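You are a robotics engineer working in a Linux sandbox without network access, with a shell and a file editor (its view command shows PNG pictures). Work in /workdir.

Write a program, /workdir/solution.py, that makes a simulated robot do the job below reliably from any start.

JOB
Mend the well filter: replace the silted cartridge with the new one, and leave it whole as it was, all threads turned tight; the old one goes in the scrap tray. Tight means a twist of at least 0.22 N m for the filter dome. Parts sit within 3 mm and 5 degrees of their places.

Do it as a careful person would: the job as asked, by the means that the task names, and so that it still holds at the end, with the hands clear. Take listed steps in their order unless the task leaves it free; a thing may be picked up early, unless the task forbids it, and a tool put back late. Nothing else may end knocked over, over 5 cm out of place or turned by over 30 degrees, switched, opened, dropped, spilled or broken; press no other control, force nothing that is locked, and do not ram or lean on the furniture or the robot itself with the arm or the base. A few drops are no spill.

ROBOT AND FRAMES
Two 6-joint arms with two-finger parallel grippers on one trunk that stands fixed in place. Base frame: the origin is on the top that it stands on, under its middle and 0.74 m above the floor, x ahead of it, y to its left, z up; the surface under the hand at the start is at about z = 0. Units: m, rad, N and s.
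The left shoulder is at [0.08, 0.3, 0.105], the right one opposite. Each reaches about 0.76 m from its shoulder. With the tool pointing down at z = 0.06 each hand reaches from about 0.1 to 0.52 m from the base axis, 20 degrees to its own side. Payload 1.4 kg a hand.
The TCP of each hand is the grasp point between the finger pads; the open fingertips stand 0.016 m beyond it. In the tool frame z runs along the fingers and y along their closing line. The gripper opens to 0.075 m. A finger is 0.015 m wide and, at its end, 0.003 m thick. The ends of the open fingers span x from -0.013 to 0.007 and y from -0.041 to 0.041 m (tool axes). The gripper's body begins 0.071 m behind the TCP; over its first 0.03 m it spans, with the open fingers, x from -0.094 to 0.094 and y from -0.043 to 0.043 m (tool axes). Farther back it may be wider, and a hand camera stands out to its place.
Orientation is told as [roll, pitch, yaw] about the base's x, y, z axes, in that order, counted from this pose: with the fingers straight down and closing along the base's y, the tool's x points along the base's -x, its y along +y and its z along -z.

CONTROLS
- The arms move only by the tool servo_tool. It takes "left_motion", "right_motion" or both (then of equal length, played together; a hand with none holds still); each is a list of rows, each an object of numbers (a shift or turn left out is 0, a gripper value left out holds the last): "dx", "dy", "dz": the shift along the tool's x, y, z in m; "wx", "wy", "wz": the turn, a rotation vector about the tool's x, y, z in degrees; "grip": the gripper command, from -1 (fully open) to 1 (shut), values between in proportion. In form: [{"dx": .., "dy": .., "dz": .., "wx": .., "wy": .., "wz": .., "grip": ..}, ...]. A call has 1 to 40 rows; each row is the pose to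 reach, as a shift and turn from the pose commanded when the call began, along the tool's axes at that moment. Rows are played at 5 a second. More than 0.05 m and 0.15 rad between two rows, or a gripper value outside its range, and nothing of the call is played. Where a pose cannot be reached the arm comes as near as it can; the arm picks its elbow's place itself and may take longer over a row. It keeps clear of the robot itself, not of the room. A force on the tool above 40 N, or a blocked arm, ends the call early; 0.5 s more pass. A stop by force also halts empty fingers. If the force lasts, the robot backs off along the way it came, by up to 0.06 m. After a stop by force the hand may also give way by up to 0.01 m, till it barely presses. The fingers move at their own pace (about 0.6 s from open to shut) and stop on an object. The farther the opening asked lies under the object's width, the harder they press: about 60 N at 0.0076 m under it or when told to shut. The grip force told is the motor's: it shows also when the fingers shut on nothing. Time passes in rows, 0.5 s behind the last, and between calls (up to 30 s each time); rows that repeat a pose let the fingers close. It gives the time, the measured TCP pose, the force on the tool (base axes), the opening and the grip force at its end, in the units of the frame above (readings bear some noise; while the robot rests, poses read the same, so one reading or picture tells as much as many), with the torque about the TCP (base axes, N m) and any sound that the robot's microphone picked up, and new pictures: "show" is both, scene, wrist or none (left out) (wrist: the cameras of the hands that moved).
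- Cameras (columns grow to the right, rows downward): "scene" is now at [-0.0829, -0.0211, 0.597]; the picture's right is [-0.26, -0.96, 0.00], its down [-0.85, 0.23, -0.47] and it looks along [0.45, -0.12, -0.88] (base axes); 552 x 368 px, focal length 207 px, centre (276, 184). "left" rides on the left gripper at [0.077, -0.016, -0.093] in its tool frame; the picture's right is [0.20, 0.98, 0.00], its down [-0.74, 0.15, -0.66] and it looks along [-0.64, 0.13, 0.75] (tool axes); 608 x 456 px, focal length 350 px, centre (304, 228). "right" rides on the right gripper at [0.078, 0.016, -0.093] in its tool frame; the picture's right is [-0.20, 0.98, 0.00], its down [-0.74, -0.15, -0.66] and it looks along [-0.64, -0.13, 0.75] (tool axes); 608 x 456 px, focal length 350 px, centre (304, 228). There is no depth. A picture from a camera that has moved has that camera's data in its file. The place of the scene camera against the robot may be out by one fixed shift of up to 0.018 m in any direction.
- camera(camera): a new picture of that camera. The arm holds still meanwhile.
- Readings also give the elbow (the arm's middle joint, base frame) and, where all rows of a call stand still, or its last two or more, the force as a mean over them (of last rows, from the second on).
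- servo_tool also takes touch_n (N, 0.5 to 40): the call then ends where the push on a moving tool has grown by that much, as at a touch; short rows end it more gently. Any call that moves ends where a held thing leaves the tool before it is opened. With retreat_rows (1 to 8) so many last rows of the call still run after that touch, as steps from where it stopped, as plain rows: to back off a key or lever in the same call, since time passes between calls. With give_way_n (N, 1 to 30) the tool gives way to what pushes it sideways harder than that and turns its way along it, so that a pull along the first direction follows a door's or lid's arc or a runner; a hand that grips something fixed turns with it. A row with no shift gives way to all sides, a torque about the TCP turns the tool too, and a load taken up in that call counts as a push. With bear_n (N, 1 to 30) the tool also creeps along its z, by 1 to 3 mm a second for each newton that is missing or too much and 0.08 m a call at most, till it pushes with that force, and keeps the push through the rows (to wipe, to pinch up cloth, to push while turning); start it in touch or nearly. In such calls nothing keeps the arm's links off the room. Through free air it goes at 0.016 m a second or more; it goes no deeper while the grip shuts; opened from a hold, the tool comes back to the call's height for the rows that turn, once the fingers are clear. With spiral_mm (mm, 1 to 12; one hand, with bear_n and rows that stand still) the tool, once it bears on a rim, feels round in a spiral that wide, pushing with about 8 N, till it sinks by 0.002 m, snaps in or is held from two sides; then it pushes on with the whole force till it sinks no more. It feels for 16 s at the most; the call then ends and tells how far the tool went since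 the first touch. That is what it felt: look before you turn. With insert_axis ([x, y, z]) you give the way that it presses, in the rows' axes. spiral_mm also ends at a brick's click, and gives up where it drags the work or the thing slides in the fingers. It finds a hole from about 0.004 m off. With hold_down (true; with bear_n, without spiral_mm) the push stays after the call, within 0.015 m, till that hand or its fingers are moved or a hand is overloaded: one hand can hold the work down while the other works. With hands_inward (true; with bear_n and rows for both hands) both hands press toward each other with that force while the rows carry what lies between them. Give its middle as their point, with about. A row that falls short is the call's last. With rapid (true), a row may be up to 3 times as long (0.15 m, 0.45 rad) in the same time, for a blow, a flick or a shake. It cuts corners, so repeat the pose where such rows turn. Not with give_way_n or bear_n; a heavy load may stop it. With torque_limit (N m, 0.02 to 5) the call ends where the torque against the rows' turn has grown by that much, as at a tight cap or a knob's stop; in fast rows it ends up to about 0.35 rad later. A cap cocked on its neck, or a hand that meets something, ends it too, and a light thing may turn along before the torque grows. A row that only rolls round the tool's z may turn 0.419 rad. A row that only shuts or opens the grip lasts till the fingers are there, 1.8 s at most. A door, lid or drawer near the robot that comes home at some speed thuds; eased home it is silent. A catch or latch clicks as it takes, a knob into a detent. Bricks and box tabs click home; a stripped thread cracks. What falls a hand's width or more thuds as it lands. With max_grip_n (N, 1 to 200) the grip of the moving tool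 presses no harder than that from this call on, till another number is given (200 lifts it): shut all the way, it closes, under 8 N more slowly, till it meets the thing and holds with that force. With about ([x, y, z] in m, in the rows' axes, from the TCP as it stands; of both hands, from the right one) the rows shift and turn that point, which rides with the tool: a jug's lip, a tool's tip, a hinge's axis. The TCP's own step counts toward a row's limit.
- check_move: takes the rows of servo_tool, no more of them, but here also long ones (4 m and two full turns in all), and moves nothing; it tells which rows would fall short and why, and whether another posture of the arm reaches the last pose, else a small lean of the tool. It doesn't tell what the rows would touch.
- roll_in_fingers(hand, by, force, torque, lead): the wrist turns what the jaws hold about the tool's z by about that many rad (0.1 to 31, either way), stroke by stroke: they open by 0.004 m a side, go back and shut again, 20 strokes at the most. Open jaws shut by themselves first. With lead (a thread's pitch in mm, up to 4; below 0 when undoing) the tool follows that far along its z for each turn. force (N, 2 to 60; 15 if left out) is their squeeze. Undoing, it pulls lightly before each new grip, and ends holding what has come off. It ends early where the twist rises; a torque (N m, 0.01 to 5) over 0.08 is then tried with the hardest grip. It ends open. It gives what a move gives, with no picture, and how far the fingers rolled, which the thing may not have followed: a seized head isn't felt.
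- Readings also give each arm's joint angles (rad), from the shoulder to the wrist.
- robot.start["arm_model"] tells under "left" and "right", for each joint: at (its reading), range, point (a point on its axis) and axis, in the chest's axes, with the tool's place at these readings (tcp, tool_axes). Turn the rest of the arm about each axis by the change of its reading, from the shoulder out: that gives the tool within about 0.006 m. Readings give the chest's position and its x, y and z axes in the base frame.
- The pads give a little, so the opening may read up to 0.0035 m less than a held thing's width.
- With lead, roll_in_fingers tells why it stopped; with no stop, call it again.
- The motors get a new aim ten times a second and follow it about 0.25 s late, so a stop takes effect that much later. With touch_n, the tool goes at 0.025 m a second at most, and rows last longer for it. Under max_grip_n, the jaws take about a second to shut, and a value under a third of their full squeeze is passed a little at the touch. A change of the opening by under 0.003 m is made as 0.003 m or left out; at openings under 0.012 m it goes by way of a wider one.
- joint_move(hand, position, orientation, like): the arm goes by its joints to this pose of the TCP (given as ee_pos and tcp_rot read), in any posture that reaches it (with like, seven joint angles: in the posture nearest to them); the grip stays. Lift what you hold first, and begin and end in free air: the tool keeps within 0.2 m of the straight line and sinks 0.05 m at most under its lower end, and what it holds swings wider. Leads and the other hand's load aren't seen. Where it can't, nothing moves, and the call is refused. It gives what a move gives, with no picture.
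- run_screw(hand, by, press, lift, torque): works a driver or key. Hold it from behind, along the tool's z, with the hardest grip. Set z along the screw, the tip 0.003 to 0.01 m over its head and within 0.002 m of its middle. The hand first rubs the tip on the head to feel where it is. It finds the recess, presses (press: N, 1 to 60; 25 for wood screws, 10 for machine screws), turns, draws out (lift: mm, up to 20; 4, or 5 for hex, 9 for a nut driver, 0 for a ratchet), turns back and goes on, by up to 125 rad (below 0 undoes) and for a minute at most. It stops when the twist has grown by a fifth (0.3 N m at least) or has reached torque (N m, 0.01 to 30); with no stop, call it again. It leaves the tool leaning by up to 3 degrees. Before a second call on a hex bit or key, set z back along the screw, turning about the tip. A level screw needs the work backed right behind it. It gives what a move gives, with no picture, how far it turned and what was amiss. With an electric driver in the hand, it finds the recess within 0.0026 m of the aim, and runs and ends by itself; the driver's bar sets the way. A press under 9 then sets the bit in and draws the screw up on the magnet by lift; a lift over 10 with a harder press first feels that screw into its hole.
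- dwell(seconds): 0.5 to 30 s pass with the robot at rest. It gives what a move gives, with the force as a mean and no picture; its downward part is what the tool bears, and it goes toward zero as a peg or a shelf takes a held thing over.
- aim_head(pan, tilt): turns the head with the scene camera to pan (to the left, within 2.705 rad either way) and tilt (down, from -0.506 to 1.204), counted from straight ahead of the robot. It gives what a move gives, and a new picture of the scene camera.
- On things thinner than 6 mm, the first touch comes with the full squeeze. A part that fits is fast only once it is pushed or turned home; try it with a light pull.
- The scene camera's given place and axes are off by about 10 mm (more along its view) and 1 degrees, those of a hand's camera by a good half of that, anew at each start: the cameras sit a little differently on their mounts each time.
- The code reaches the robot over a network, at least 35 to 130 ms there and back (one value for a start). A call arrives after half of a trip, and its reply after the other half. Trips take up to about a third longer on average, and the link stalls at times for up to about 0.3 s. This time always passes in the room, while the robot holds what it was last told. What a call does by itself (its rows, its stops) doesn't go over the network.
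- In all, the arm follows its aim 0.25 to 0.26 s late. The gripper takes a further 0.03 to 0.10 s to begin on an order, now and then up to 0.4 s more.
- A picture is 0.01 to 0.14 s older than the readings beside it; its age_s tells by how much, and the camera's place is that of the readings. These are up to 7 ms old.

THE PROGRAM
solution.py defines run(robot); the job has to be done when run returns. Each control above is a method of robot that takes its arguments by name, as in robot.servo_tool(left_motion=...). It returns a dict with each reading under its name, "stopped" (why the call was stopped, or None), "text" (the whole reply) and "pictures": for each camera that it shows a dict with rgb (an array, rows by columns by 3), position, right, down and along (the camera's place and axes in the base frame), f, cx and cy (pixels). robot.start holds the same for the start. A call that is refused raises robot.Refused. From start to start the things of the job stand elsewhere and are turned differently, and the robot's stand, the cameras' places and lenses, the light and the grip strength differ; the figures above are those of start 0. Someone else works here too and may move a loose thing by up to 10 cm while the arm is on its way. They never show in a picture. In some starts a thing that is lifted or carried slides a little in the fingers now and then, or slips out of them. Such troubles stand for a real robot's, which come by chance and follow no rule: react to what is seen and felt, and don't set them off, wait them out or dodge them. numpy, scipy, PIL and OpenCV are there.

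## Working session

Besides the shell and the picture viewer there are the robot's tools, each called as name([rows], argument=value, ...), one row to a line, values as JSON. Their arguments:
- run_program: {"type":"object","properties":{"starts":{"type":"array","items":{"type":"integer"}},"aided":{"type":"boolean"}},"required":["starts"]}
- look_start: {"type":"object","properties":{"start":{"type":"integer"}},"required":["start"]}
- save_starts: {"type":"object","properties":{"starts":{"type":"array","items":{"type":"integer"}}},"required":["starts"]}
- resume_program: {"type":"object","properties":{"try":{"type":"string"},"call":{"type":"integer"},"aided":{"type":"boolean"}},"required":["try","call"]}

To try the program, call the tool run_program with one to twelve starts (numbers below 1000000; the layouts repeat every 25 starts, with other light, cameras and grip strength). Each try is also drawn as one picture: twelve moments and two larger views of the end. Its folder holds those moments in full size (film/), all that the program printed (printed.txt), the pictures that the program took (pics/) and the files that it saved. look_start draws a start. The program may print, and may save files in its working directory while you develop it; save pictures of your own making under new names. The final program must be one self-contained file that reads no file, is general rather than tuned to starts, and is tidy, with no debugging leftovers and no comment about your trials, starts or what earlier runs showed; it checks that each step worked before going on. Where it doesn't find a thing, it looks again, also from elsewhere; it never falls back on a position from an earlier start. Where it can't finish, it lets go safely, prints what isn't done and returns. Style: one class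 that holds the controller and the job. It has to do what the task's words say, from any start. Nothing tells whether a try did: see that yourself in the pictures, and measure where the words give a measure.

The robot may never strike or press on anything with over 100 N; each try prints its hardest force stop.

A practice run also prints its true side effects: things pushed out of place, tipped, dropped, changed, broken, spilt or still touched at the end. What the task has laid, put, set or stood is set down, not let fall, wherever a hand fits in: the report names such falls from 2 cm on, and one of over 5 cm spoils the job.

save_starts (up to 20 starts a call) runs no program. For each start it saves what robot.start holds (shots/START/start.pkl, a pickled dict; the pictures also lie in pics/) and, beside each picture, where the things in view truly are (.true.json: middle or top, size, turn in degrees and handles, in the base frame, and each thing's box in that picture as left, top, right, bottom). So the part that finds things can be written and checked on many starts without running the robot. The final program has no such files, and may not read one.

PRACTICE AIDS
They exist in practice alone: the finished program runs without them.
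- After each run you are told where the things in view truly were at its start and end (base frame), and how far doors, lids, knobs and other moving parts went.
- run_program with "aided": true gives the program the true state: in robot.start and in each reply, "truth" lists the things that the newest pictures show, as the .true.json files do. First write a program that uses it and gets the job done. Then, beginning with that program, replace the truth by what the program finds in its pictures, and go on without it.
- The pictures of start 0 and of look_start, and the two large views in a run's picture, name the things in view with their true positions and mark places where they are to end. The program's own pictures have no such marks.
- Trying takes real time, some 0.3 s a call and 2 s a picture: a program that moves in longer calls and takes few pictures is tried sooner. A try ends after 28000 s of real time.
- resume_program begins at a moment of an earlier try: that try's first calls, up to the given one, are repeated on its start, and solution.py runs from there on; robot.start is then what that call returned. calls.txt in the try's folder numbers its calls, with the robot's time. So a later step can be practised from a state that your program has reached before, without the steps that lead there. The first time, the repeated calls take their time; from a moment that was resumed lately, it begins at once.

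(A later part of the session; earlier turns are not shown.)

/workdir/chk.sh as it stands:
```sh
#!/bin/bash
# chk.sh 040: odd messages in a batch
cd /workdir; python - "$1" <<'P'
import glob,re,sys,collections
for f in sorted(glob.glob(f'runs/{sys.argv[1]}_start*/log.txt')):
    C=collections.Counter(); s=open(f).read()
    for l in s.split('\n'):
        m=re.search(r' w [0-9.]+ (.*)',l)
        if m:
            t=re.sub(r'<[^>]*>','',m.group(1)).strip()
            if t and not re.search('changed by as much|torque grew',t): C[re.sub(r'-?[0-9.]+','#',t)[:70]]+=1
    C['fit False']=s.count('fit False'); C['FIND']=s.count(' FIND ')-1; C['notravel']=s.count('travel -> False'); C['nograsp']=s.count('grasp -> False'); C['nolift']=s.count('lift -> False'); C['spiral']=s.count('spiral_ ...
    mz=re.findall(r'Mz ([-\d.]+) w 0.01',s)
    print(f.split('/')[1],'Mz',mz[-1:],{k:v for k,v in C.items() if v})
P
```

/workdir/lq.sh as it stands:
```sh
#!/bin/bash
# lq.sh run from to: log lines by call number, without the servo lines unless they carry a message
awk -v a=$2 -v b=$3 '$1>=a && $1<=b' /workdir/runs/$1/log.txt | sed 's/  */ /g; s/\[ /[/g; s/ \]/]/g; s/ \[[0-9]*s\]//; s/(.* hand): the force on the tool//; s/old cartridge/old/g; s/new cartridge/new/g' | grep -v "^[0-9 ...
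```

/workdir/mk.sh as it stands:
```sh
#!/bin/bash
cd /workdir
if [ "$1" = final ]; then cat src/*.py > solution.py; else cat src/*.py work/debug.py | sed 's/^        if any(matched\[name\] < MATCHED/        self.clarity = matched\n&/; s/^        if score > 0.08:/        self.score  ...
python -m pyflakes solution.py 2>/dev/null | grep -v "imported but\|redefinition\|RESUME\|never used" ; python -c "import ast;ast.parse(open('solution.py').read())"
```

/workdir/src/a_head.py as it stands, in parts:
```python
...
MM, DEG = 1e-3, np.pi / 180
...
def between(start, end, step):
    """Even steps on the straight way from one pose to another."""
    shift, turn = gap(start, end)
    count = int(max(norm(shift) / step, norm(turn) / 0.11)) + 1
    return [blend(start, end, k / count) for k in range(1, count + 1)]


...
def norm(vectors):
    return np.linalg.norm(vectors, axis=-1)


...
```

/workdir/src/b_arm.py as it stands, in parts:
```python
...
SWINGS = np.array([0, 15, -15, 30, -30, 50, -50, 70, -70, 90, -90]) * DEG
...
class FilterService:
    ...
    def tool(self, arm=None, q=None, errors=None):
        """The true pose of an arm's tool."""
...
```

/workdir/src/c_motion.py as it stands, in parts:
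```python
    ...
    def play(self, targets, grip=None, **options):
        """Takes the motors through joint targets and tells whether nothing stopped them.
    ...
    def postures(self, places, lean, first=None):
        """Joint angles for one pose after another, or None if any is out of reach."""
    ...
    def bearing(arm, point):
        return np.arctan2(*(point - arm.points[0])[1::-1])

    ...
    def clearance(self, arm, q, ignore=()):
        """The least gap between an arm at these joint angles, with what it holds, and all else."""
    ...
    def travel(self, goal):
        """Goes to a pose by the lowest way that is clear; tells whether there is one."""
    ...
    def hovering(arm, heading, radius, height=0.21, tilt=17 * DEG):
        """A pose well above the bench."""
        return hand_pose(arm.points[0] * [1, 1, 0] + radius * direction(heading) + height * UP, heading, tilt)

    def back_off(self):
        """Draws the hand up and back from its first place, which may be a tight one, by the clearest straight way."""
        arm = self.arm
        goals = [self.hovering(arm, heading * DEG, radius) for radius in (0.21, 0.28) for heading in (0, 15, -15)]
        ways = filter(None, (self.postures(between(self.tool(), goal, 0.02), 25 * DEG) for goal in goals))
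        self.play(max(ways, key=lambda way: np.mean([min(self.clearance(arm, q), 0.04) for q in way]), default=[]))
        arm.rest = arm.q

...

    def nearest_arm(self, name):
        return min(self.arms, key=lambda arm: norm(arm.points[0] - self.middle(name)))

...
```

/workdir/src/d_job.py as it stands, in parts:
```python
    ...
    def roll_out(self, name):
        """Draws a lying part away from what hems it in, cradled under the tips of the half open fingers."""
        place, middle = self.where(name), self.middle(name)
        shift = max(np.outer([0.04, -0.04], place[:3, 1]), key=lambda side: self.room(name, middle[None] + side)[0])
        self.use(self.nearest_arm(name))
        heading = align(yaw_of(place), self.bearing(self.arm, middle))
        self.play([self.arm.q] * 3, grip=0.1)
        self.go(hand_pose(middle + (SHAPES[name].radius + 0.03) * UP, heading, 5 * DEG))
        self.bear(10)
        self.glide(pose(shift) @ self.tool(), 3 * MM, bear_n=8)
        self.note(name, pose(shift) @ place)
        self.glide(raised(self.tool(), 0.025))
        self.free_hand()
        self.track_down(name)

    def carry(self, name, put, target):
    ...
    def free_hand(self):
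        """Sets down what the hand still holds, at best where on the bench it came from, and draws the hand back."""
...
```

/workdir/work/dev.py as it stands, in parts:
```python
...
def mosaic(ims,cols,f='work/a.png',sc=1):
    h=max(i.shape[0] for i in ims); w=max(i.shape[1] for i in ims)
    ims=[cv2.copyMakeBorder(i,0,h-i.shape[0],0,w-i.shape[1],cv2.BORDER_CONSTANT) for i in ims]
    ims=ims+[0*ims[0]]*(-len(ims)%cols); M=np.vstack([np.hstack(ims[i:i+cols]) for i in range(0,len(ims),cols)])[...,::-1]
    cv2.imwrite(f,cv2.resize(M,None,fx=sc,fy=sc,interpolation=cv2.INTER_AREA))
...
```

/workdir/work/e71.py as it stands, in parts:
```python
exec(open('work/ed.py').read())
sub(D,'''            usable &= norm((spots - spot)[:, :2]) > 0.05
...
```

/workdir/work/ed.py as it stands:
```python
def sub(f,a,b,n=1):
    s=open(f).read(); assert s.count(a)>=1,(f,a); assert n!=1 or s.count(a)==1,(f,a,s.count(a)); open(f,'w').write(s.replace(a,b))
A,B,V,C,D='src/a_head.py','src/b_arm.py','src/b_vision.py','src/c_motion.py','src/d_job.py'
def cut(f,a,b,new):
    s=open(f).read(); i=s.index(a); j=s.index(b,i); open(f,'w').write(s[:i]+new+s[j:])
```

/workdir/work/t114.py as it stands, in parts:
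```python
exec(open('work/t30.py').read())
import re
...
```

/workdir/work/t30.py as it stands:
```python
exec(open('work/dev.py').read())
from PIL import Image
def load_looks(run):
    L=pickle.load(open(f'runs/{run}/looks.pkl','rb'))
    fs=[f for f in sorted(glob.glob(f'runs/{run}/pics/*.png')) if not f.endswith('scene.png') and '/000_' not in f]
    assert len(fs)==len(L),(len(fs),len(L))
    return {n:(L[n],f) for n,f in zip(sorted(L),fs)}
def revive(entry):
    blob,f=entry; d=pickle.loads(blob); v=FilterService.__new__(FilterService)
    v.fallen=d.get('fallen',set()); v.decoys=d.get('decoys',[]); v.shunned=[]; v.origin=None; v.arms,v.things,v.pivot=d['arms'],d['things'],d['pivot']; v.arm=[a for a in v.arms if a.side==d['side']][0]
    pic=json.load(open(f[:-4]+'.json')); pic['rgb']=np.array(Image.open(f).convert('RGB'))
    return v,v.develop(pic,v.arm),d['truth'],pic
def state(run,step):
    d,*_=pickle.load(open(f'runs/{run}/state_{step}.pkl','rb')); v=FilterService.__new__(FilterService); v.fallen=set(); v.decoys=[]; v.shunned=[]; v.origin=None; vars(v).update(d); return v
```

```bash
cd /workdir && cat > work/e72.py <<'E'
exec(open('work/ed.py').read())
cut(C,'    def back_off(self):','    def nearest_arm','''    def back_off(self, heading=0.0):
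        """Draws the hand up from a place that may be a tight one, by the clearest straight way toward a heading."""
        arm = self.arm
        goals = [self.hovering(arm, heading + swing, radius) for radius in (0.21, 0.28) for swing in SWINGS[:3]]
        ways = filter(None, (self.postures(between(self.tool(), goal, 0.02), 25 * DEG) for goal in goals))
        self.play(max(ways, key=lambda way: np.mean([min(self.clearance(arm, q), 0.04) for q in way]), default=[]))
        arm.rest = arm.q

    def retire(self):
        """Takes the working arm to a place of rest that is well clear of the filter."""
        rests = [self.hovering(self.arm, heading * DEG, 0.29) for heading in (0, 20, -20, 45, -45)]
        for _ in range(2):
            if any(self.travel(rest) for rest in rests if norm((rest[:3, 3] - self.pivot)[:2]) > 0.1):
                self.arm.rest = self.arm.q
                return
            self.back_off(self.bearing(self.arm, self.tool()[:3, 3]))
        raise RuntimeError("there is no clear way to a place of rest")

''')
sub(D,'''                    self.free_hand()
                if name in self.fallen''','''                    self.free_hand()
                    self.retire()
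                if name in self.fallen''')
E
python work/e72.py; ./mk.sh
```

```text
(no output)
```

run_program(starts=[299,300,301,302,303,304,305,306,307,308,309,310])

```text
start 299: the program ran to its end; ended at 640 s after 335 calls; force stops 0; side effects: none; picture: runs/056_start299/film.png
truly, at the start (base frame, m): new cartridge middle [0.103, 0.058, 0.035], turned -110.0 degrees; wire screen middle [0.25, 0.1, 0.071], turned -90.0 degrees; filter dome middle [0.25, 0.1, 0.102], turned -90.0 degrees; scrap top [0.27, -0.29, 0.004], turned -90.0 degrees; scrap tray middle [0.27, -0.29, 0.018], turned -90.0 degrees; leaflet middle [0.57, 0.083, 0.133], turned -103.0 degrees; seal grease box middle [0.665, -0.64, 0.028], turned -75.0 degrees
truly, at the end (base frame, m): wire screen middle [0.249, 0.099, 0.071], turned -91.0 degrees; filter dome middle [0.25, 0.1, 0.102], turned -48.0 degrees; silted cartridge middle [0.289, -0.288, 0.039], turned -124.0 degrees; scrap top [0.27, -0.29, 0.004], turned -90.0 degrees; scrap tray middle [0.27, -0.29, 0.018], turned -90.0 degrees; leaflet middle [0.57, 0.083, 0.133], turned -103.0 degrees
calls 335 real 1831

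start 300: the program ran to its end; ended at 718 s after 386 calls; force stops 0; side effects: none; picture: runs/056_start300/film.png
truly, at the start (base frame, m): new cartridge middle [0.073, -0.091, 0.035], turned -170.0 degrees; wire screen middle [0.25, 0.1, 0.071], turned -90.0 degrees; filter dome middle [0.25, 0.1, 0.102], turned -90.0 degrees; scrap top [0.27, -0.29, 0.004], turned -90.0 degrees; scrap tray middle [0.27, -0.29, 0.018], turned -90.0 degrees; leaflet middle [0.568, 0.021, 0.133], turned -106.0 degrees; seal grease box middle [0.665, -0.64, 0.028], turned -75.0 degrees
truly, at the end (base frame, m): wire screen middle [0.251, 0.101, 0.071], turned -171.0 degrees; filter dome middle [0.25, 0.1, 0.102], turned -48.0 degrees; silted cartridge middle [0.269, -0.292, 0.039], turned -122.0 degrees; scrap top [0.27, -0.29, 0.004], turned -90.0 degrees; scrap tray middle [0.27, -0.29, 0.018], turned -90.0 degrees; leaflet middle [0.568, 0.021, 0.133], turned -106.0 degrees
Trying again, because the dome slipped out of the fingers.
calls 386 real 1855

start 301: the program ran to its end; ended at 607 s after 330 calls; force stops 0; side effects: none; picture: runs/056_start301/film.png
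truly, at the start (base frame, m): new cartridge middle [0.409, -0.229, 0.035], turned 39.0 degrees; wire screen middle [0.247, -0.177, 0.071], turned -45.0 degrees; filter dome middle [0.247, -0.177, 0.102], turned -45.0 degrees; scrap top [0.537, -0.438, 0.004], turned -45.0 degrees; scrap tray middle [0.537, -0.438, 0.018], turned -45.0 degrees; leaflet middle [0.532, -0.028, 0.133], turned -37.0 degrees
truly, at the end (base frame, m): wire screen middle [0.248, -0.176, 0.071], turned -47.0 degrees; filter dome middle [0.247, -0.177, 0.102], turned 35.0 degrees; silted cartridge middle [0.49, -0.42, 0.039], turned -63.0 degrees; leaflet middle [0.532, -0.028, 0.133], turned -37.0 degrees; scrap tray middle [0.537, -0.438, 0.018], turned -45.0 degrees
calls 330 real 1642

start 302: the program ran to its end; ended at 726 s after 374 calls; force stops 0; side effects: none; picture: runs/056_start302/film.png
truly, at the start (base frame, m): new cartridge middle [0.355, -0.348, 0.035], turned 86.0 degrees; wire screen middle [0.212, -0.212, 0.071], turned -45.0 degrees; filter dome middle [0.212, -0.212, 0.102], turned -45.0 degrees; scrap top [0.502, -0.474, 0.004], turned -45.0 degrees; leaflet middle [0.464, -0.139, 0.133], turned -39.0 degrees; scrap tray middle [0.502, -0.474, 0.018], turned -45.0 degrees
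truly, at the end (base frame, m): wire screen middle [0.213, -0.211, 0.071], turned -45.0 degrees; filter dome middle [0.212, -0.212, 0.102], turned 41.0 degrees; silted cartridge middle [0.463, -0.459, 0.039], turned -131.0 degrees; leaflet middle [0.464, -0.139, 0.133], turned -39.0 degrees; scrap tray middle [0.502, -0.474, 0.018], turned -45.0 degrees
calls 374 real 1895

start 303: the program ran to its end; ended at 608 s after 334 calls; force stops 0; side effects: none; picture: runs/056_start303/film.png
truly, at the start (base frame, m): wire screen middle [0.212, -0.212, 0.071], turned -45.0 degrees; filter dome middle [0.212, -0.212, 0.102], turned -45.0 degrees; scrap top [0.502, -0.474, 0.004], turned -45.0 degrees; leaflet middle [0.582, -0.171, 0.133], turned -57.0 degrees; scrap tray middle [0.502, -0.474, 0.018], turned -45.0 degrees
truly, at the end (base frame, m): wire screen middle [0.213, -0.211, 0.071], turned -46.0 degrees; filter dome middle [0.212, -0.212, 0.102], turned 26.0 degrees; silted cartridge middle [0.455, -0.454, 0.039], turned -144.0 degrees; leaflet middle [0.582, -0.171, 0.133], turned -57.0 degrees; scrap tray middle [0.502, -0.474, 0.018], turned -45.0 degrees
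calls 334 real 1673

start 304: the program ran to its end; ended at 652 s after 333 calls; force stops 0; side effects: none; picture: runs/056_start304/film.png
truly, at the start (base frame, m): new cartridge middle [0.334, 0.124, 0.035], turned 77.0 degrees; wire screen middle [0.212, 0.212, 0.071], turned 45.0 degrees; filter dome middle [0.212, 0.212, 0.102], turned 45.0 degrees; scrap top [0.474, 0.502, 0.004], turned 45.0 degrees; scrap tray middle [0.474, 0.502, 0.018], turned 45.0 degrees
truly, at the end (base frame, m): wire screen middle [0.214, 0.212, 0.07], turned 44.0 degrees; filter dome middle [0.212, 0.212, 0.102], turned 150.0 degrees; silted cartridge middle [0.433, 0.483, 0.039], turned 52.0 degrees; scrap tray middle [0.474, 0.502, 0.018], turned 45.0 degrees; leaflet middle [-0.015, 0.505, 0.133], turned 48.0 degrees
calls 333 real 1751

start 305: the program ran to its end; ended at 605 s after 327 calls; force stops 0; side effects: none; picture: runs/056_start305/film.png
truly, at the start (base frame, m): new cartridge middle [0.402, -0.3, 0.035], turned 156.0 degrees; wire screen middle [0.247, -0.177, 0.071], turned -45.0 degrees; filter dome middle [0.247, -0.177, 0.102], turned -45.0 degrees; scrap tray middle [0.537, -0.438, 0.018], turned -45.0 degrees; leaflet middle [0.513, 0.016, 0.133], turned -60.0 degrees
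truly, at the end (base frame, m): wire screen middle [0.249, -0.176, 0.07], turned -39.0 degrees; filter dome middle [0.247, -0.177, 0.102], turned 35.0 degrees; silted cartridge middle [0.491, -0.422, 0.039], turned -95.0 degrees; scrap tray middle [0.537, -0.438, 0.018], turned -45.0 degrees; leaflet middle [0.513, 0.016, 0.133], turned -60.0 degrees
calls 327 real 1796

start 306: the program ran to its end; ended at 603 s after 333 calls; force stops 0; side effects: none; picture: runs/056_start306/film.png
truly, at the start (base frame, m): new cartridge middle [0.474, -0.278, 0.035], turned 120.0 degrees; wire screen middle [0.247, -0.177, 0.071], turned -45.0 degrees; filter dome middle [0.247, -0.177, 0.102], turned -45.0 degrees; scrap tray middle [0.537, -0.438, 0.018], turned -45.0 degrees; leaflet middle [0.486, 0.008, 0.133], turned -41.0 degrees
truly, at the end (base frame, m): wire screen middle [0.248, -0.177, 0.071], turned -44.0 degrees; filter dome middle [0.247, -0.177, 0.102], turned 34.0 degrees; silted cartridge middle [0.491, -0.42, 0.039], turned -79.0 degrees; leaflet middle [0.486, 0.008, 0.133], turned -41.0 degrees; scrap tray middle [0.537, -0.438, 0.018], turned -45.0 degrees
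calls 333 real 1793

start 307: the program ran to its end; ended at 611 s after 336 calls; force stops 0; side effects: none; picture: runs/056_start307/film.png
truly, at the start (base frame, m): new cartridge middle [0.256, -0.377, 0.035], turned 35.0 degrees; wire screen middle [0.247, -0.177, 0.071], turned -45.0 degrees; filter dome middle [0.247, -0.177, 0.102], turned -45.0 degrees; scrap top [0.537, -0.438, 0.004], turned -45.0 degrees; scrap tray middle [0.537, -0.438, 0.018], turned -45.0 degrees; leaflet middle [0.612, -0.146, 0.133], turned -45.0 degrees
truly, at the end (base frame, m): new cartridge middle [0.248, -0.177, 0.063], turned 69.0 degrees; wire screen middle [0.248, -0.177, 0.07], turned -44.0 degrees; filter dome middle [0.247, -0.177, 0.102], turned 31.0 degrees; silted cartridge middle [0.488, -0.42, 0.039], turned -91.0 degrees; scrap tray middle [0.537, -0.438, 0.018], turned -45.0 degrees; leaflet middle [0.612, -0.146, 0.133], turned -45.0 degrees
calls 336 real 1678

start 308: the program ran to its end; ended at 600 s after 330 calls; force stops 0; side effects: none; picture: runs/056_start308/film.png
truly, at the start (base frame, m): new cartridge middle [0.39, -0.314, 0.035], turned 94.0 degrees; wire screen middle [0.247, -0.177, 0.071], turned -45.0 degrees; filter dome middle [0.247, -0.177, 0.102], turned -45.0 degrees; silted cartridge middle [0.247, -0.177, 0.063], turned -45.0 degrees; scrap tray middle [0.537, -0.438, 0.018], turned -45.0 degrees; leaflet middle [0.517, 0.011, 0.133], turned -50.0 degrees
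truly, at the end (base frame, m): wire screen middle [0.248, -0.176, 0.071], turned 5.0 degrees; filter dome middle [0.247, -0.177, 0.102], turned 36.0 degrees; silted cartridge middle [0.489, -0.421, 0.039], turned -91.0 degrees; scrap tray middle [0.537, -0.438, 0.018], turned -45.0 degrees; leaflet middle [0.517, 0.011, 0.133], turned -50.0 degrees
calls 330 real 1798

start 309: the program ran to its end; ended at 589 s after 328 calls; force stops 0; side effects: none; picture: runs/056_start309/film.png
truly, at the start (base frame, m): new cartridge middle [0.445, -0.256, 0.035], turned 63.0 degrees; wire screen middle [0.247, -0.177, 0.071], turned -45.0 degrees; filter dome middle [0.247, -0.177, 0.102], turned -45.0 degrees; scrap tray middle [0.537, -0.438, 0.018], turned -45.0 degrees; leaflet middle [0.534, -0.073, 0.133], turned -58.0 degrees
truly, at the end (base frame, m): wire screen middle [0.248, -0.177, 0.07], turned -44.0 degrees; filter dome middle [0.247, -0.177, 0.102], turned 30.0 degrees; silted cartridge middle [0.488, -0.421, 0.039], turned -91.0 degrees; leaflet middle [0.534, -0.073, 0.133], turned -58.0 degrees; scrap tray middle [0.537, -0.438, 0.018], turned -45.0 degrees
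calls 328 real 1623

start 310: the program ran to its end; ended at 645 s after 296 calls; force stops 0; side effects: none; picture: runs/056_start310/film.png
truly, at the start (base frame, m): new cartridge middle [0.386, -0.152, 0.035], turned -138.0 degrees; wire screen middle [0.283, -0.212, 0.071], turned -45.0 degrees; filter dome middle [0.283, -0.212, 0.102], turned -44.0 degrees; scrap top [0.429, -0.431, 0.004], turned -54.0 degrees; scrap tray middle [0.429, -0.431, 0.018], turned -54.0 degrees; leaflet middle [0.555, -0.002, 0.133], turned -45.0 degrees
truly, at the end (base frame, m): new cartridge middle [0.283, -0.211, 0.063], turned -141.0 degrees; wire screen middle [0.283, -0.21, 0.071], turned -46.0 degrees; sealing bung middle [0.283, -0.211, 0.106], turned -46.0 degrees; filter dome middle [0.081, 0.1, 0.038], turned 145.0 degrees; silted cartridge middle [0.43, -0.432, 0.039], turned -85.0 degrees; scrap top [0.429, -0.431, 0.004], turned -54.0 degrees; scrap tray middle [0.429, -0.431, 0.018], turned -54.0 degrees; leaflet middle [0.555, -0.002, 0.133], turned -45.0 degrees
Trying again, because the dome slipped out of the fingers.
Trying again, because no hand can take the dome where it has to go.
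Trying again, because the hand's camera doesn't make out the filter.
Trying again, because the hand's camera doesn't make out the filter.
Trying again, because the hand's camera doesn't make out the filter.
Stopped, because the hand's camera doesn't make out the filter. Not done: refit the dome, tighten the dome, scrap the old cartridge
calls 296 real 1716
```

```bash
cd /workdir; ./chk.sh 056; awk '/===== refit_the_dome/,0' runs/056_start310/log.txt | sed 's/  */ /g; s/\[ /[/g; s/ \]/]/g' | cut -c1-170 | head -90
```

```text
056_start299 Mz ['0.99'] {}
056_start300 Mz ['0.96'] {'stopped in row # (left hand): the held thing left the tool; the comman': 1}
056_start301 Mz ['1.07'] {}
056_start302 Mz ['0.92'] {'fit False': 1, 'nolift': 1}
056_start303 Mz ['0.97'] {}
056_start304 Mz ['1.15'] {}
056_start305 Mz ['1.07'] {}
056_start306 Mz ['1.26'] {}
056_start307 Mz ['0.92'] {}
056_start308 Mz ['0.98'] {}
056_start309 Mz ['0.99'] {}
056_start310 Mz ['0.02'] {'heard: thud stopped in row # (right hand): the held thing left the too': 1, 'fit False': 2, 'FIND': 1, 'notravel': 20}
234 ===== refit_the_dome
234 TAKE dome @[284.5 -208. 62.] [1256s]
234 plan -> (right 0.332 1.122)
235 t=408 r n=12 [-87.5 184.4 144.4] yaw 64 tilt 19.1 F [0 0 3] Mz -0.03 w 0.0746 
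236 search dome 0 hand 0.65 [0.2 183.7 0.] 64
236 fit True {'filter': 0.0, 'dome': 0.71} tool [-0.2 -0.1 0.6] moved [3.9 2. -0.] 
236 fit True {'filter': 0.0, 'dome': 0.71} tool [-0.1 -0.1 0.1] moved [0.2 0. -0.2] 
236 plan -> (right 0.332 1.115)
237 t=411 r n=7 [-7.5 155.9 141.5] yaw 64 tilt 18.9 F [0 0 2] Mz -0.08 w 0.0746 
238 search dome 0 hand 0.69 [3.2 182.7 0.] 64
238 fit True {'filter': 0.0, 'dome': 0.73} tool [-0. -0.1 0.1] moved [0.6 2.3 -0.] 
238 fit True {'filter': 0.0, 'dome': 0.72} tool [0. -0. 0.] moved [0.1 0.1 -0.1] 
239 t=413 r n=2 [4.3 184.7 137.3] yaw 63 tilt 19.2 F [-3 -4 -3] Mz 0.06 w 0.0746 
239 GRASP dome @[288.4 -23. 96.9] [1277s]
240 t=414 r n=5 touch_n=10 [3.5 184.8 123.] yaw 63 tilt 18.7 F [2 0 2] Mz 0.05 w 0.0746 
241 t=416 r n=5 touch_n=10 [4.7 186.1 110.7] yaw 63 tilt 19.0 F [1 0 3] Mz 0.07 w 0.0746 
242 t=418 r n=5 touch_n=10 [3.6 184.1 95.2] yaw 63 tilt 18.9 F [5 4 1] Mz 0.06 w 0.0746 
243 t=418 r n=1 [3.6 185.3 96.5] yaw 63 tilt 19.2 F [0 0 -3] Mz 0.08 w 0.0746 
244 t=420 r n=4 max_grip_n=200 [4.4 184. 96.8] yaw 63 tilt 19.0 F [-1 -1 0] Mz 0.04 w 0.0125 
244 LIFT dome @[288.5 -23. -0.1] None [1290s]
245 t=421 r n=3 [3.7 183.2 102.5] yaw 63 tilt 18.8 F [-2 0 -6] Mz 0.09 w 0.0125 
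246 t=423 r n=4 [4.3 184.9 114.4] yaw 63 tilt 19.1 F [-1 -2 -5] Mz 0.07 w 0.0125 
247 t=424 r n=3 [4.4 184.8 120.5] yaw 63 tilt 18.9 F [0 0 -5] Mz 0.02 w 0.0125 
247 INSERT dome @[284.5 -208. 62.] [1299s]
247 BRING dome @[284.5 -208. 62.] [1299s]
248 inhand dome 0.24 slid [0. -0.6 0.1] -0.0 was now 
249 t=428 r n=18 [0.8 177.1 252.5] yaw 62 tilt 22.6 F [0 1 0] Mz 0.02 w 0.0 heard: thud stopped in row 8 (right hand): the held thing left the tool; the commanded pose is
249 FREE_HAND [1307s]
250 t=429 r n=2 [0.7 177.2 252.4] yaw 62 tilt 22.6 F [0 0 0] Mz 0.01 w 0.075 
251 t=430 r n=1 [0.7 177.2 252.4] yaw 62 tilt 22.6 F [0 0 0] Mz -0.01 w 0.075 
251 RETIRE [1309s]
252 t=434 r n=18 [66.1 -92.1 209.4] yaw -0 tilt 17.0 F [4 -1 5] Mz 0.09 w 0.075 
252 TAKE dome @[284.5 -208. 62.] [1315s]
252 plan -> (right 0.332 1.087)
253 t=440 r n=18 [-12.2 153.6 142.4] yaw 63 tilt 18.8 F [4 5 3] Mz -0.04 w 0.075 
254 search dome 0 hand 0.18 [161.9 182.2 0.] 62
255 t=443 r n=9 [3.3 149.7 153.4] yaw 91 tilt 19.0 F [-5 -4 -4] Mz -0.05 w 0.075 
256 search dome 0 hand 0.15 [-119.1 276.2 0.] 62
257 t=446 r n=14 [-22.1 163.9 151.9] yaw 34 tilt 18.8 F [0 1 1] Mz 0.04 w 0.075 
258 search dome 0 hand 0.1 [161.9 149.2 0.] 62
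258 FIND dome [1335s]
259 search dome 0 scene 0.41 [-241.5 274. 0.] 62
259 FREE_HAND [1339s]
260 t=450 r n=2 [-22.2 163.5 151.4] yaw 34 tilt 18.7 F [1 1 2] Mz 0.04 w 0.075 
261 t=451 r n=2 [-20.8 166. 182.] yaw 34 tilt 19.3 F [-3 -5 -4] Mz 0.07 w 0.075 
261 RETIRE [1343s]
262 t=455 r n=16 [62.9 -92.1 209.5] yaw 0 tilt 16.2 F [2 0 1] Mz -0.06 w 0.075 
262 HALFWAY dome [1349s]
263 parking -> @[210.9 3.1 0.]
263 halfway -> @[210.9 3.1 0.]
263 TAKE dome @[210.9 3.1 0.] [1352s]
263 plan -> (left 0.698 -2.055)
263 RETIRE [1352s]
264 t=458 r n=5 [66.2 -91.7 210.6] yaw -0 tilt 17.3 F [6 -1 4] Mz 0.07 w 0.075 
264 CALIBRATE [1354s]
264 BACK_OFF [1354s]
265 t=460 l n=6 [-23.1 454.4 209.] yaw -15 tilt 16.9 F [0 1 -2] Mz -0.01 w 0.075 
266 t=465 l n=21 [-27. 63.7 200.1] yaw -65 tilt 34.2 F [-4 9 -6] Mz 0.06 w 0.075 
267 fit True {'finger': 0.94} tool [0. -0. 0.] moved 
267 search filter 0 hand 0.26 [-48.7 -13.8 0.] -46
267 fit False {'filter': 0.11, 'new ca': 0.0, 'screen': 0.22, 'bung': 0.38} tool [0. 0. 0.] moved [0. 0. 0.] 
267 travel -> False
267 travel -> False
268 t=480 l n=7 [-29. 62.8 179.8] yaw -67 tilt 29.5 F [-1 4 -2] Mz -0.03 w 0.075 
269 fit True {'finger': 0.97} tool [-0. -0. 0.] moved 
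269 search filter 0 hand 0.36 [38.8 -35. 0.] -46
269 fit True {'filter': 0.94, 'new ca': 0.0, 'screen': 0.6, 'bung': 0.91} tool [-0.6 -28.7 -13.2] moved [0. 0. 0.] 
269 travel -> False
269 travel -> False
269 travel -> False
269 FREE_HAND [1426s]
270 t=502 l n=2 [-68.6 69.4 165.5] yaw -65 tilt 25.1 F [0 1 -1] Mz -0.01 w 0.075 
271 t=503 l n=2 [-69.9 69.9 192.6] yaw -64 tilt 29.0 F [0 0 -2] Mz -0.03 w 0.075 
271 RETIRE [1443s]
272 t=514 l n=37 [65. 509.5 211.1] yaw -0 tilt 17.4 F [6 -1 4] Mz 0.12 w 0.075 
272 HALFWAY dome [1461s]
273 parking -> @[181.8 59.3 0.]
273 halfway -> @[181.8 59.3 0.]
273 TAKE dome @[181.8 59.3 0.] [1465s]
273 plan -> (left 0.698 -2.055)
273 CALIBRATE [1465s]
273 BACK_OFF [1465s]
274 t=517 l n=6 [-20. 454.4 209.8] yaw -15 tilt 17.0 F [4 -1 3] Mz -0.07 w 0.075 
275 t=522 l n=21 [-28.8 66.1 203.3] yaw -66 tilt 35.7 F [0 -2 4] Mz 0.06 w 0.075 
276 fit True {'finger': 0.94} tool [0. -0. -0.] moved 
276 search filter 0 hand 0.21 [1.3 -2.5 0.] -43
276 fit True {'filter': 0.79, 'new ca': 0.0, 'screen': 0.77, 'bung': 0.82} tool [0.2 -2.2 0.1] moved [0. 0. 0.] 
276 travel -> False
276 travel -> False
277 t=537 l n=7 [-30.4 63.2 175.8] yaw -67 tilt 35.5 F [3 -10 5] Mz 0.08 w 0.075 
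```

View /workdir/runs/056_start310/film.png

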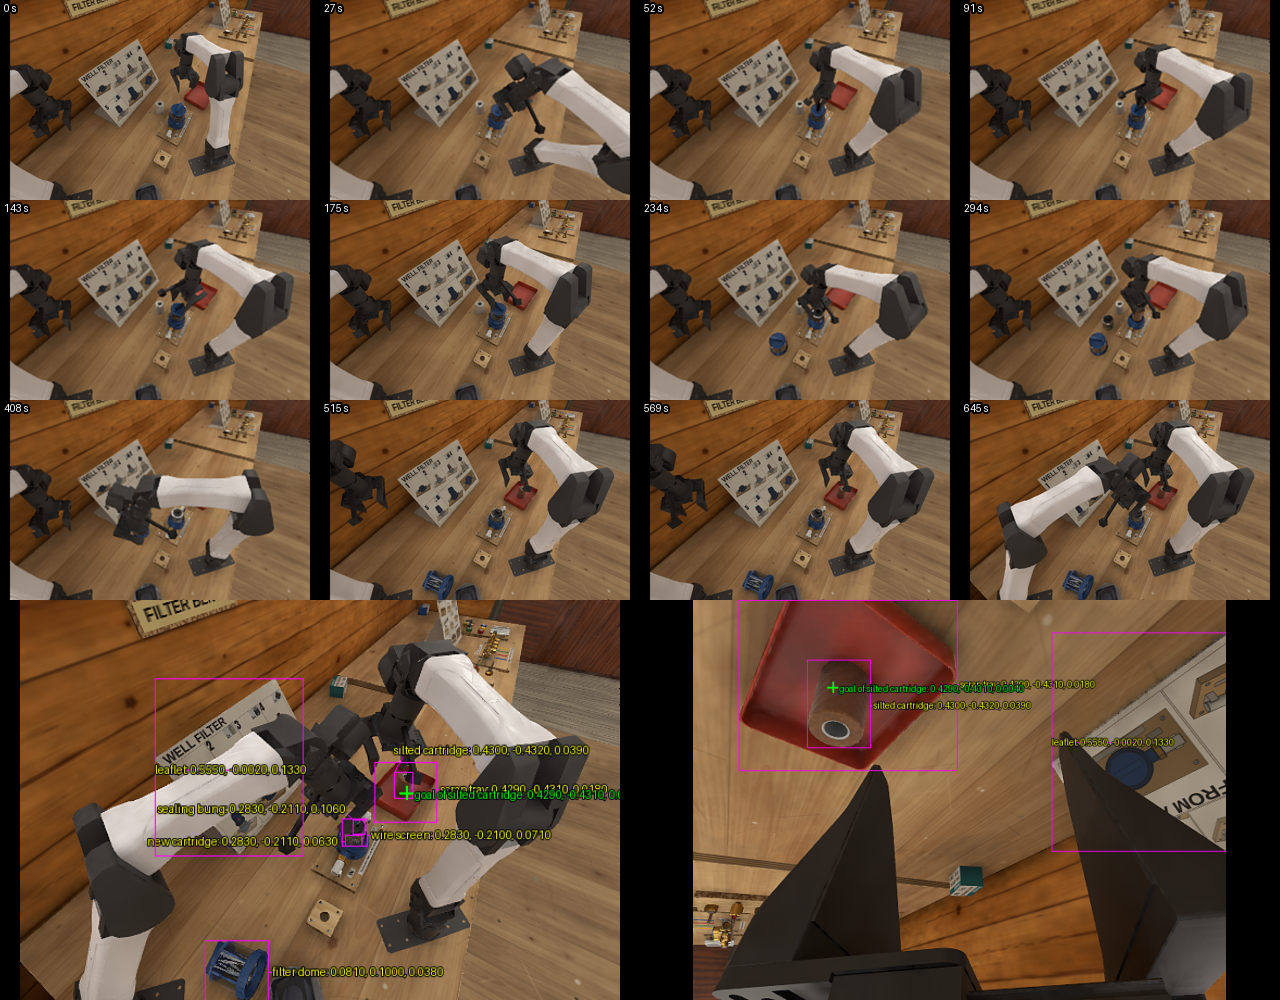

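```bash
cd /workdir && cat > work/t115.py <<'E'
exec(open('work/t30.py').read())
ims=[]
L=load_looks('055_start160'); ns=[n for n in L if n>105][:40]
print(ns)
for n in ns[:12:2]:
    im=np.array(Image.open(L[n][1]).convert('RGB')); cv2.putText(im,str(n),(5,25),0,0.8,(255,255,0),2); ims.append(im)
mosaic(ims,3,sc=0.85)
E
python work/t115.py; ./lq.sh 055_start160 95 135 | head -50
```

```text
[106, 108, 111, 113, 115, 118, 120, 122, 125, 127, 129, 132, 134, 136, 139, 141, 143, 149, 151, 153, 156, 158, 160, 163, 165, 167, 170, 172, 174, 177, 179, 181, 184, 186, 188, 194, 196, 198, 201, 203]
97 BRING dome @[206.6 -11.1 0.]
98 inhand dome 0.25 slid [-1.1 0.6 -0.4] 0.5 was err[1. -1.8 -0.9] tilt 0.3/0 dyaw 0 true 78 now err[1.1 -1. -0.2] tilt 0.8/0 dyaw 0 true 78
99 t=200 r n=13 [-70. 211.8 211.4] yaw 64 tilt 19.4 F [3 5 4] Mz 0.1 w 0.0748 <dome err[-188.4 101.5 119.2] tilt 1.2/121 dyaw -6 true 114> heard: thud
99 FREE_HAND
102 search new 0 scene 0.41 [113. 37. 0.] 0
102 parking -> @[164.1 31.2 0.]
102 TAKE dome @[164.1 31.2 0.]
102 plan -> (right 0.175 1.110)
104 search dome 0 hand 0.37 [81.3 104.8 0.] 64
104 fit False {'filter': 0.0, 'dome': 0.21} tool [0. 0. 0.] moved [0. 0. 0.] err[-66.4 1.4 10.5] tilt 0.0/95 dyaw -8 true 116
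108 search dome 0 hand 0.31 [74.3 124.8 0.] 64
108 fit False {'filter': 0.44, 'dome': 0.19} tool [0. 0. 0.] moved [0. 0. 0.] err[-73.4 21.4 10.5] tilt 0.0/95 dyaw -8 true 116
108 FIND dome
109 search dome 0 scene 0.38 [103. 110. 0.] 64
109 plan -> (right 0.175 1.110)
111 search dome 0 hand 0.29 [122. 88. 0.] 64
113 search dome 0 hand 0.24 [171. 91. 0.] 64
115 search dome 0 hand 0.32 [113. 97. 0.] 64
115 fit False {'filter': 0.0, 'dome': 0.26} tool [0. 0. 0.] moved [0. 0. 0.] err[-34.7 -6.4 10.5] tilt 0.0/95 dyaw -8 true 116
115 FIND dome
116 search dome 0 scene 0.44 [102. 109. 0.] 64
116 plan -> (right 0.175 1.110)
118 search dome 0 hand 0.3 [121. 87. 0.] 64
120 search dome 0 hand 0.25 [173. 88. 0.] 64
122 search dome 0 hand 0.33 [113. 97. 0.] 64
122 fit False {'filter': 0.0, 'dome': 0.3} tool [0. 0. 0.] moved [0. 0. 0.] err[-34.7 -6.4 10.5] tilt 0.0/95 dyaw -8 true 116
122 FIND dome
123 search dome 0 scene 0.44 [102. 109. 0.] 64
123 plan -> (right 0.175 1.110)
125 search dome 0 hand 0.3 [121. 87. 0.] 64
125 fit False {'filter': 0.0, 'dome': 0.3} tool [0. 0. 0.] moved [0. 0. 0.] err[-26.7 -16.4 10.5] tilt 0.0/95 dyaw -8 true 116
127 search dome 0 hand 0.24 [173. 88. 0.] 64
129 search dome 0 hand 0.31 [112. 96. 0.] 64
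129 fit False {'filter': 0.0, 'dome': 0.28} tool [0. 0. 0.] moved [0. 0. 0.] err[-35.7 -7.4 10.5] tilt 0.0/95 dyaw -8 true 116
129 FIND dome
130 search dome 0 scene 0.44 [102. 109. 0.] 64
130 plan -> (right 0.175 1.110)
132 search dome 0 hand 0.3 [121. 87. 0.] 64
132 fit False {'filter': 0.0, 'dome': 0.29} tool [0. 0. 0.] moved [0. 0. 0.] err[-26.7 -16.4 10.5] tilt 0.0/95 dyaw -8 true 116
134 search dome 0 hand 0.24 [172. 88. 0.] 64
```

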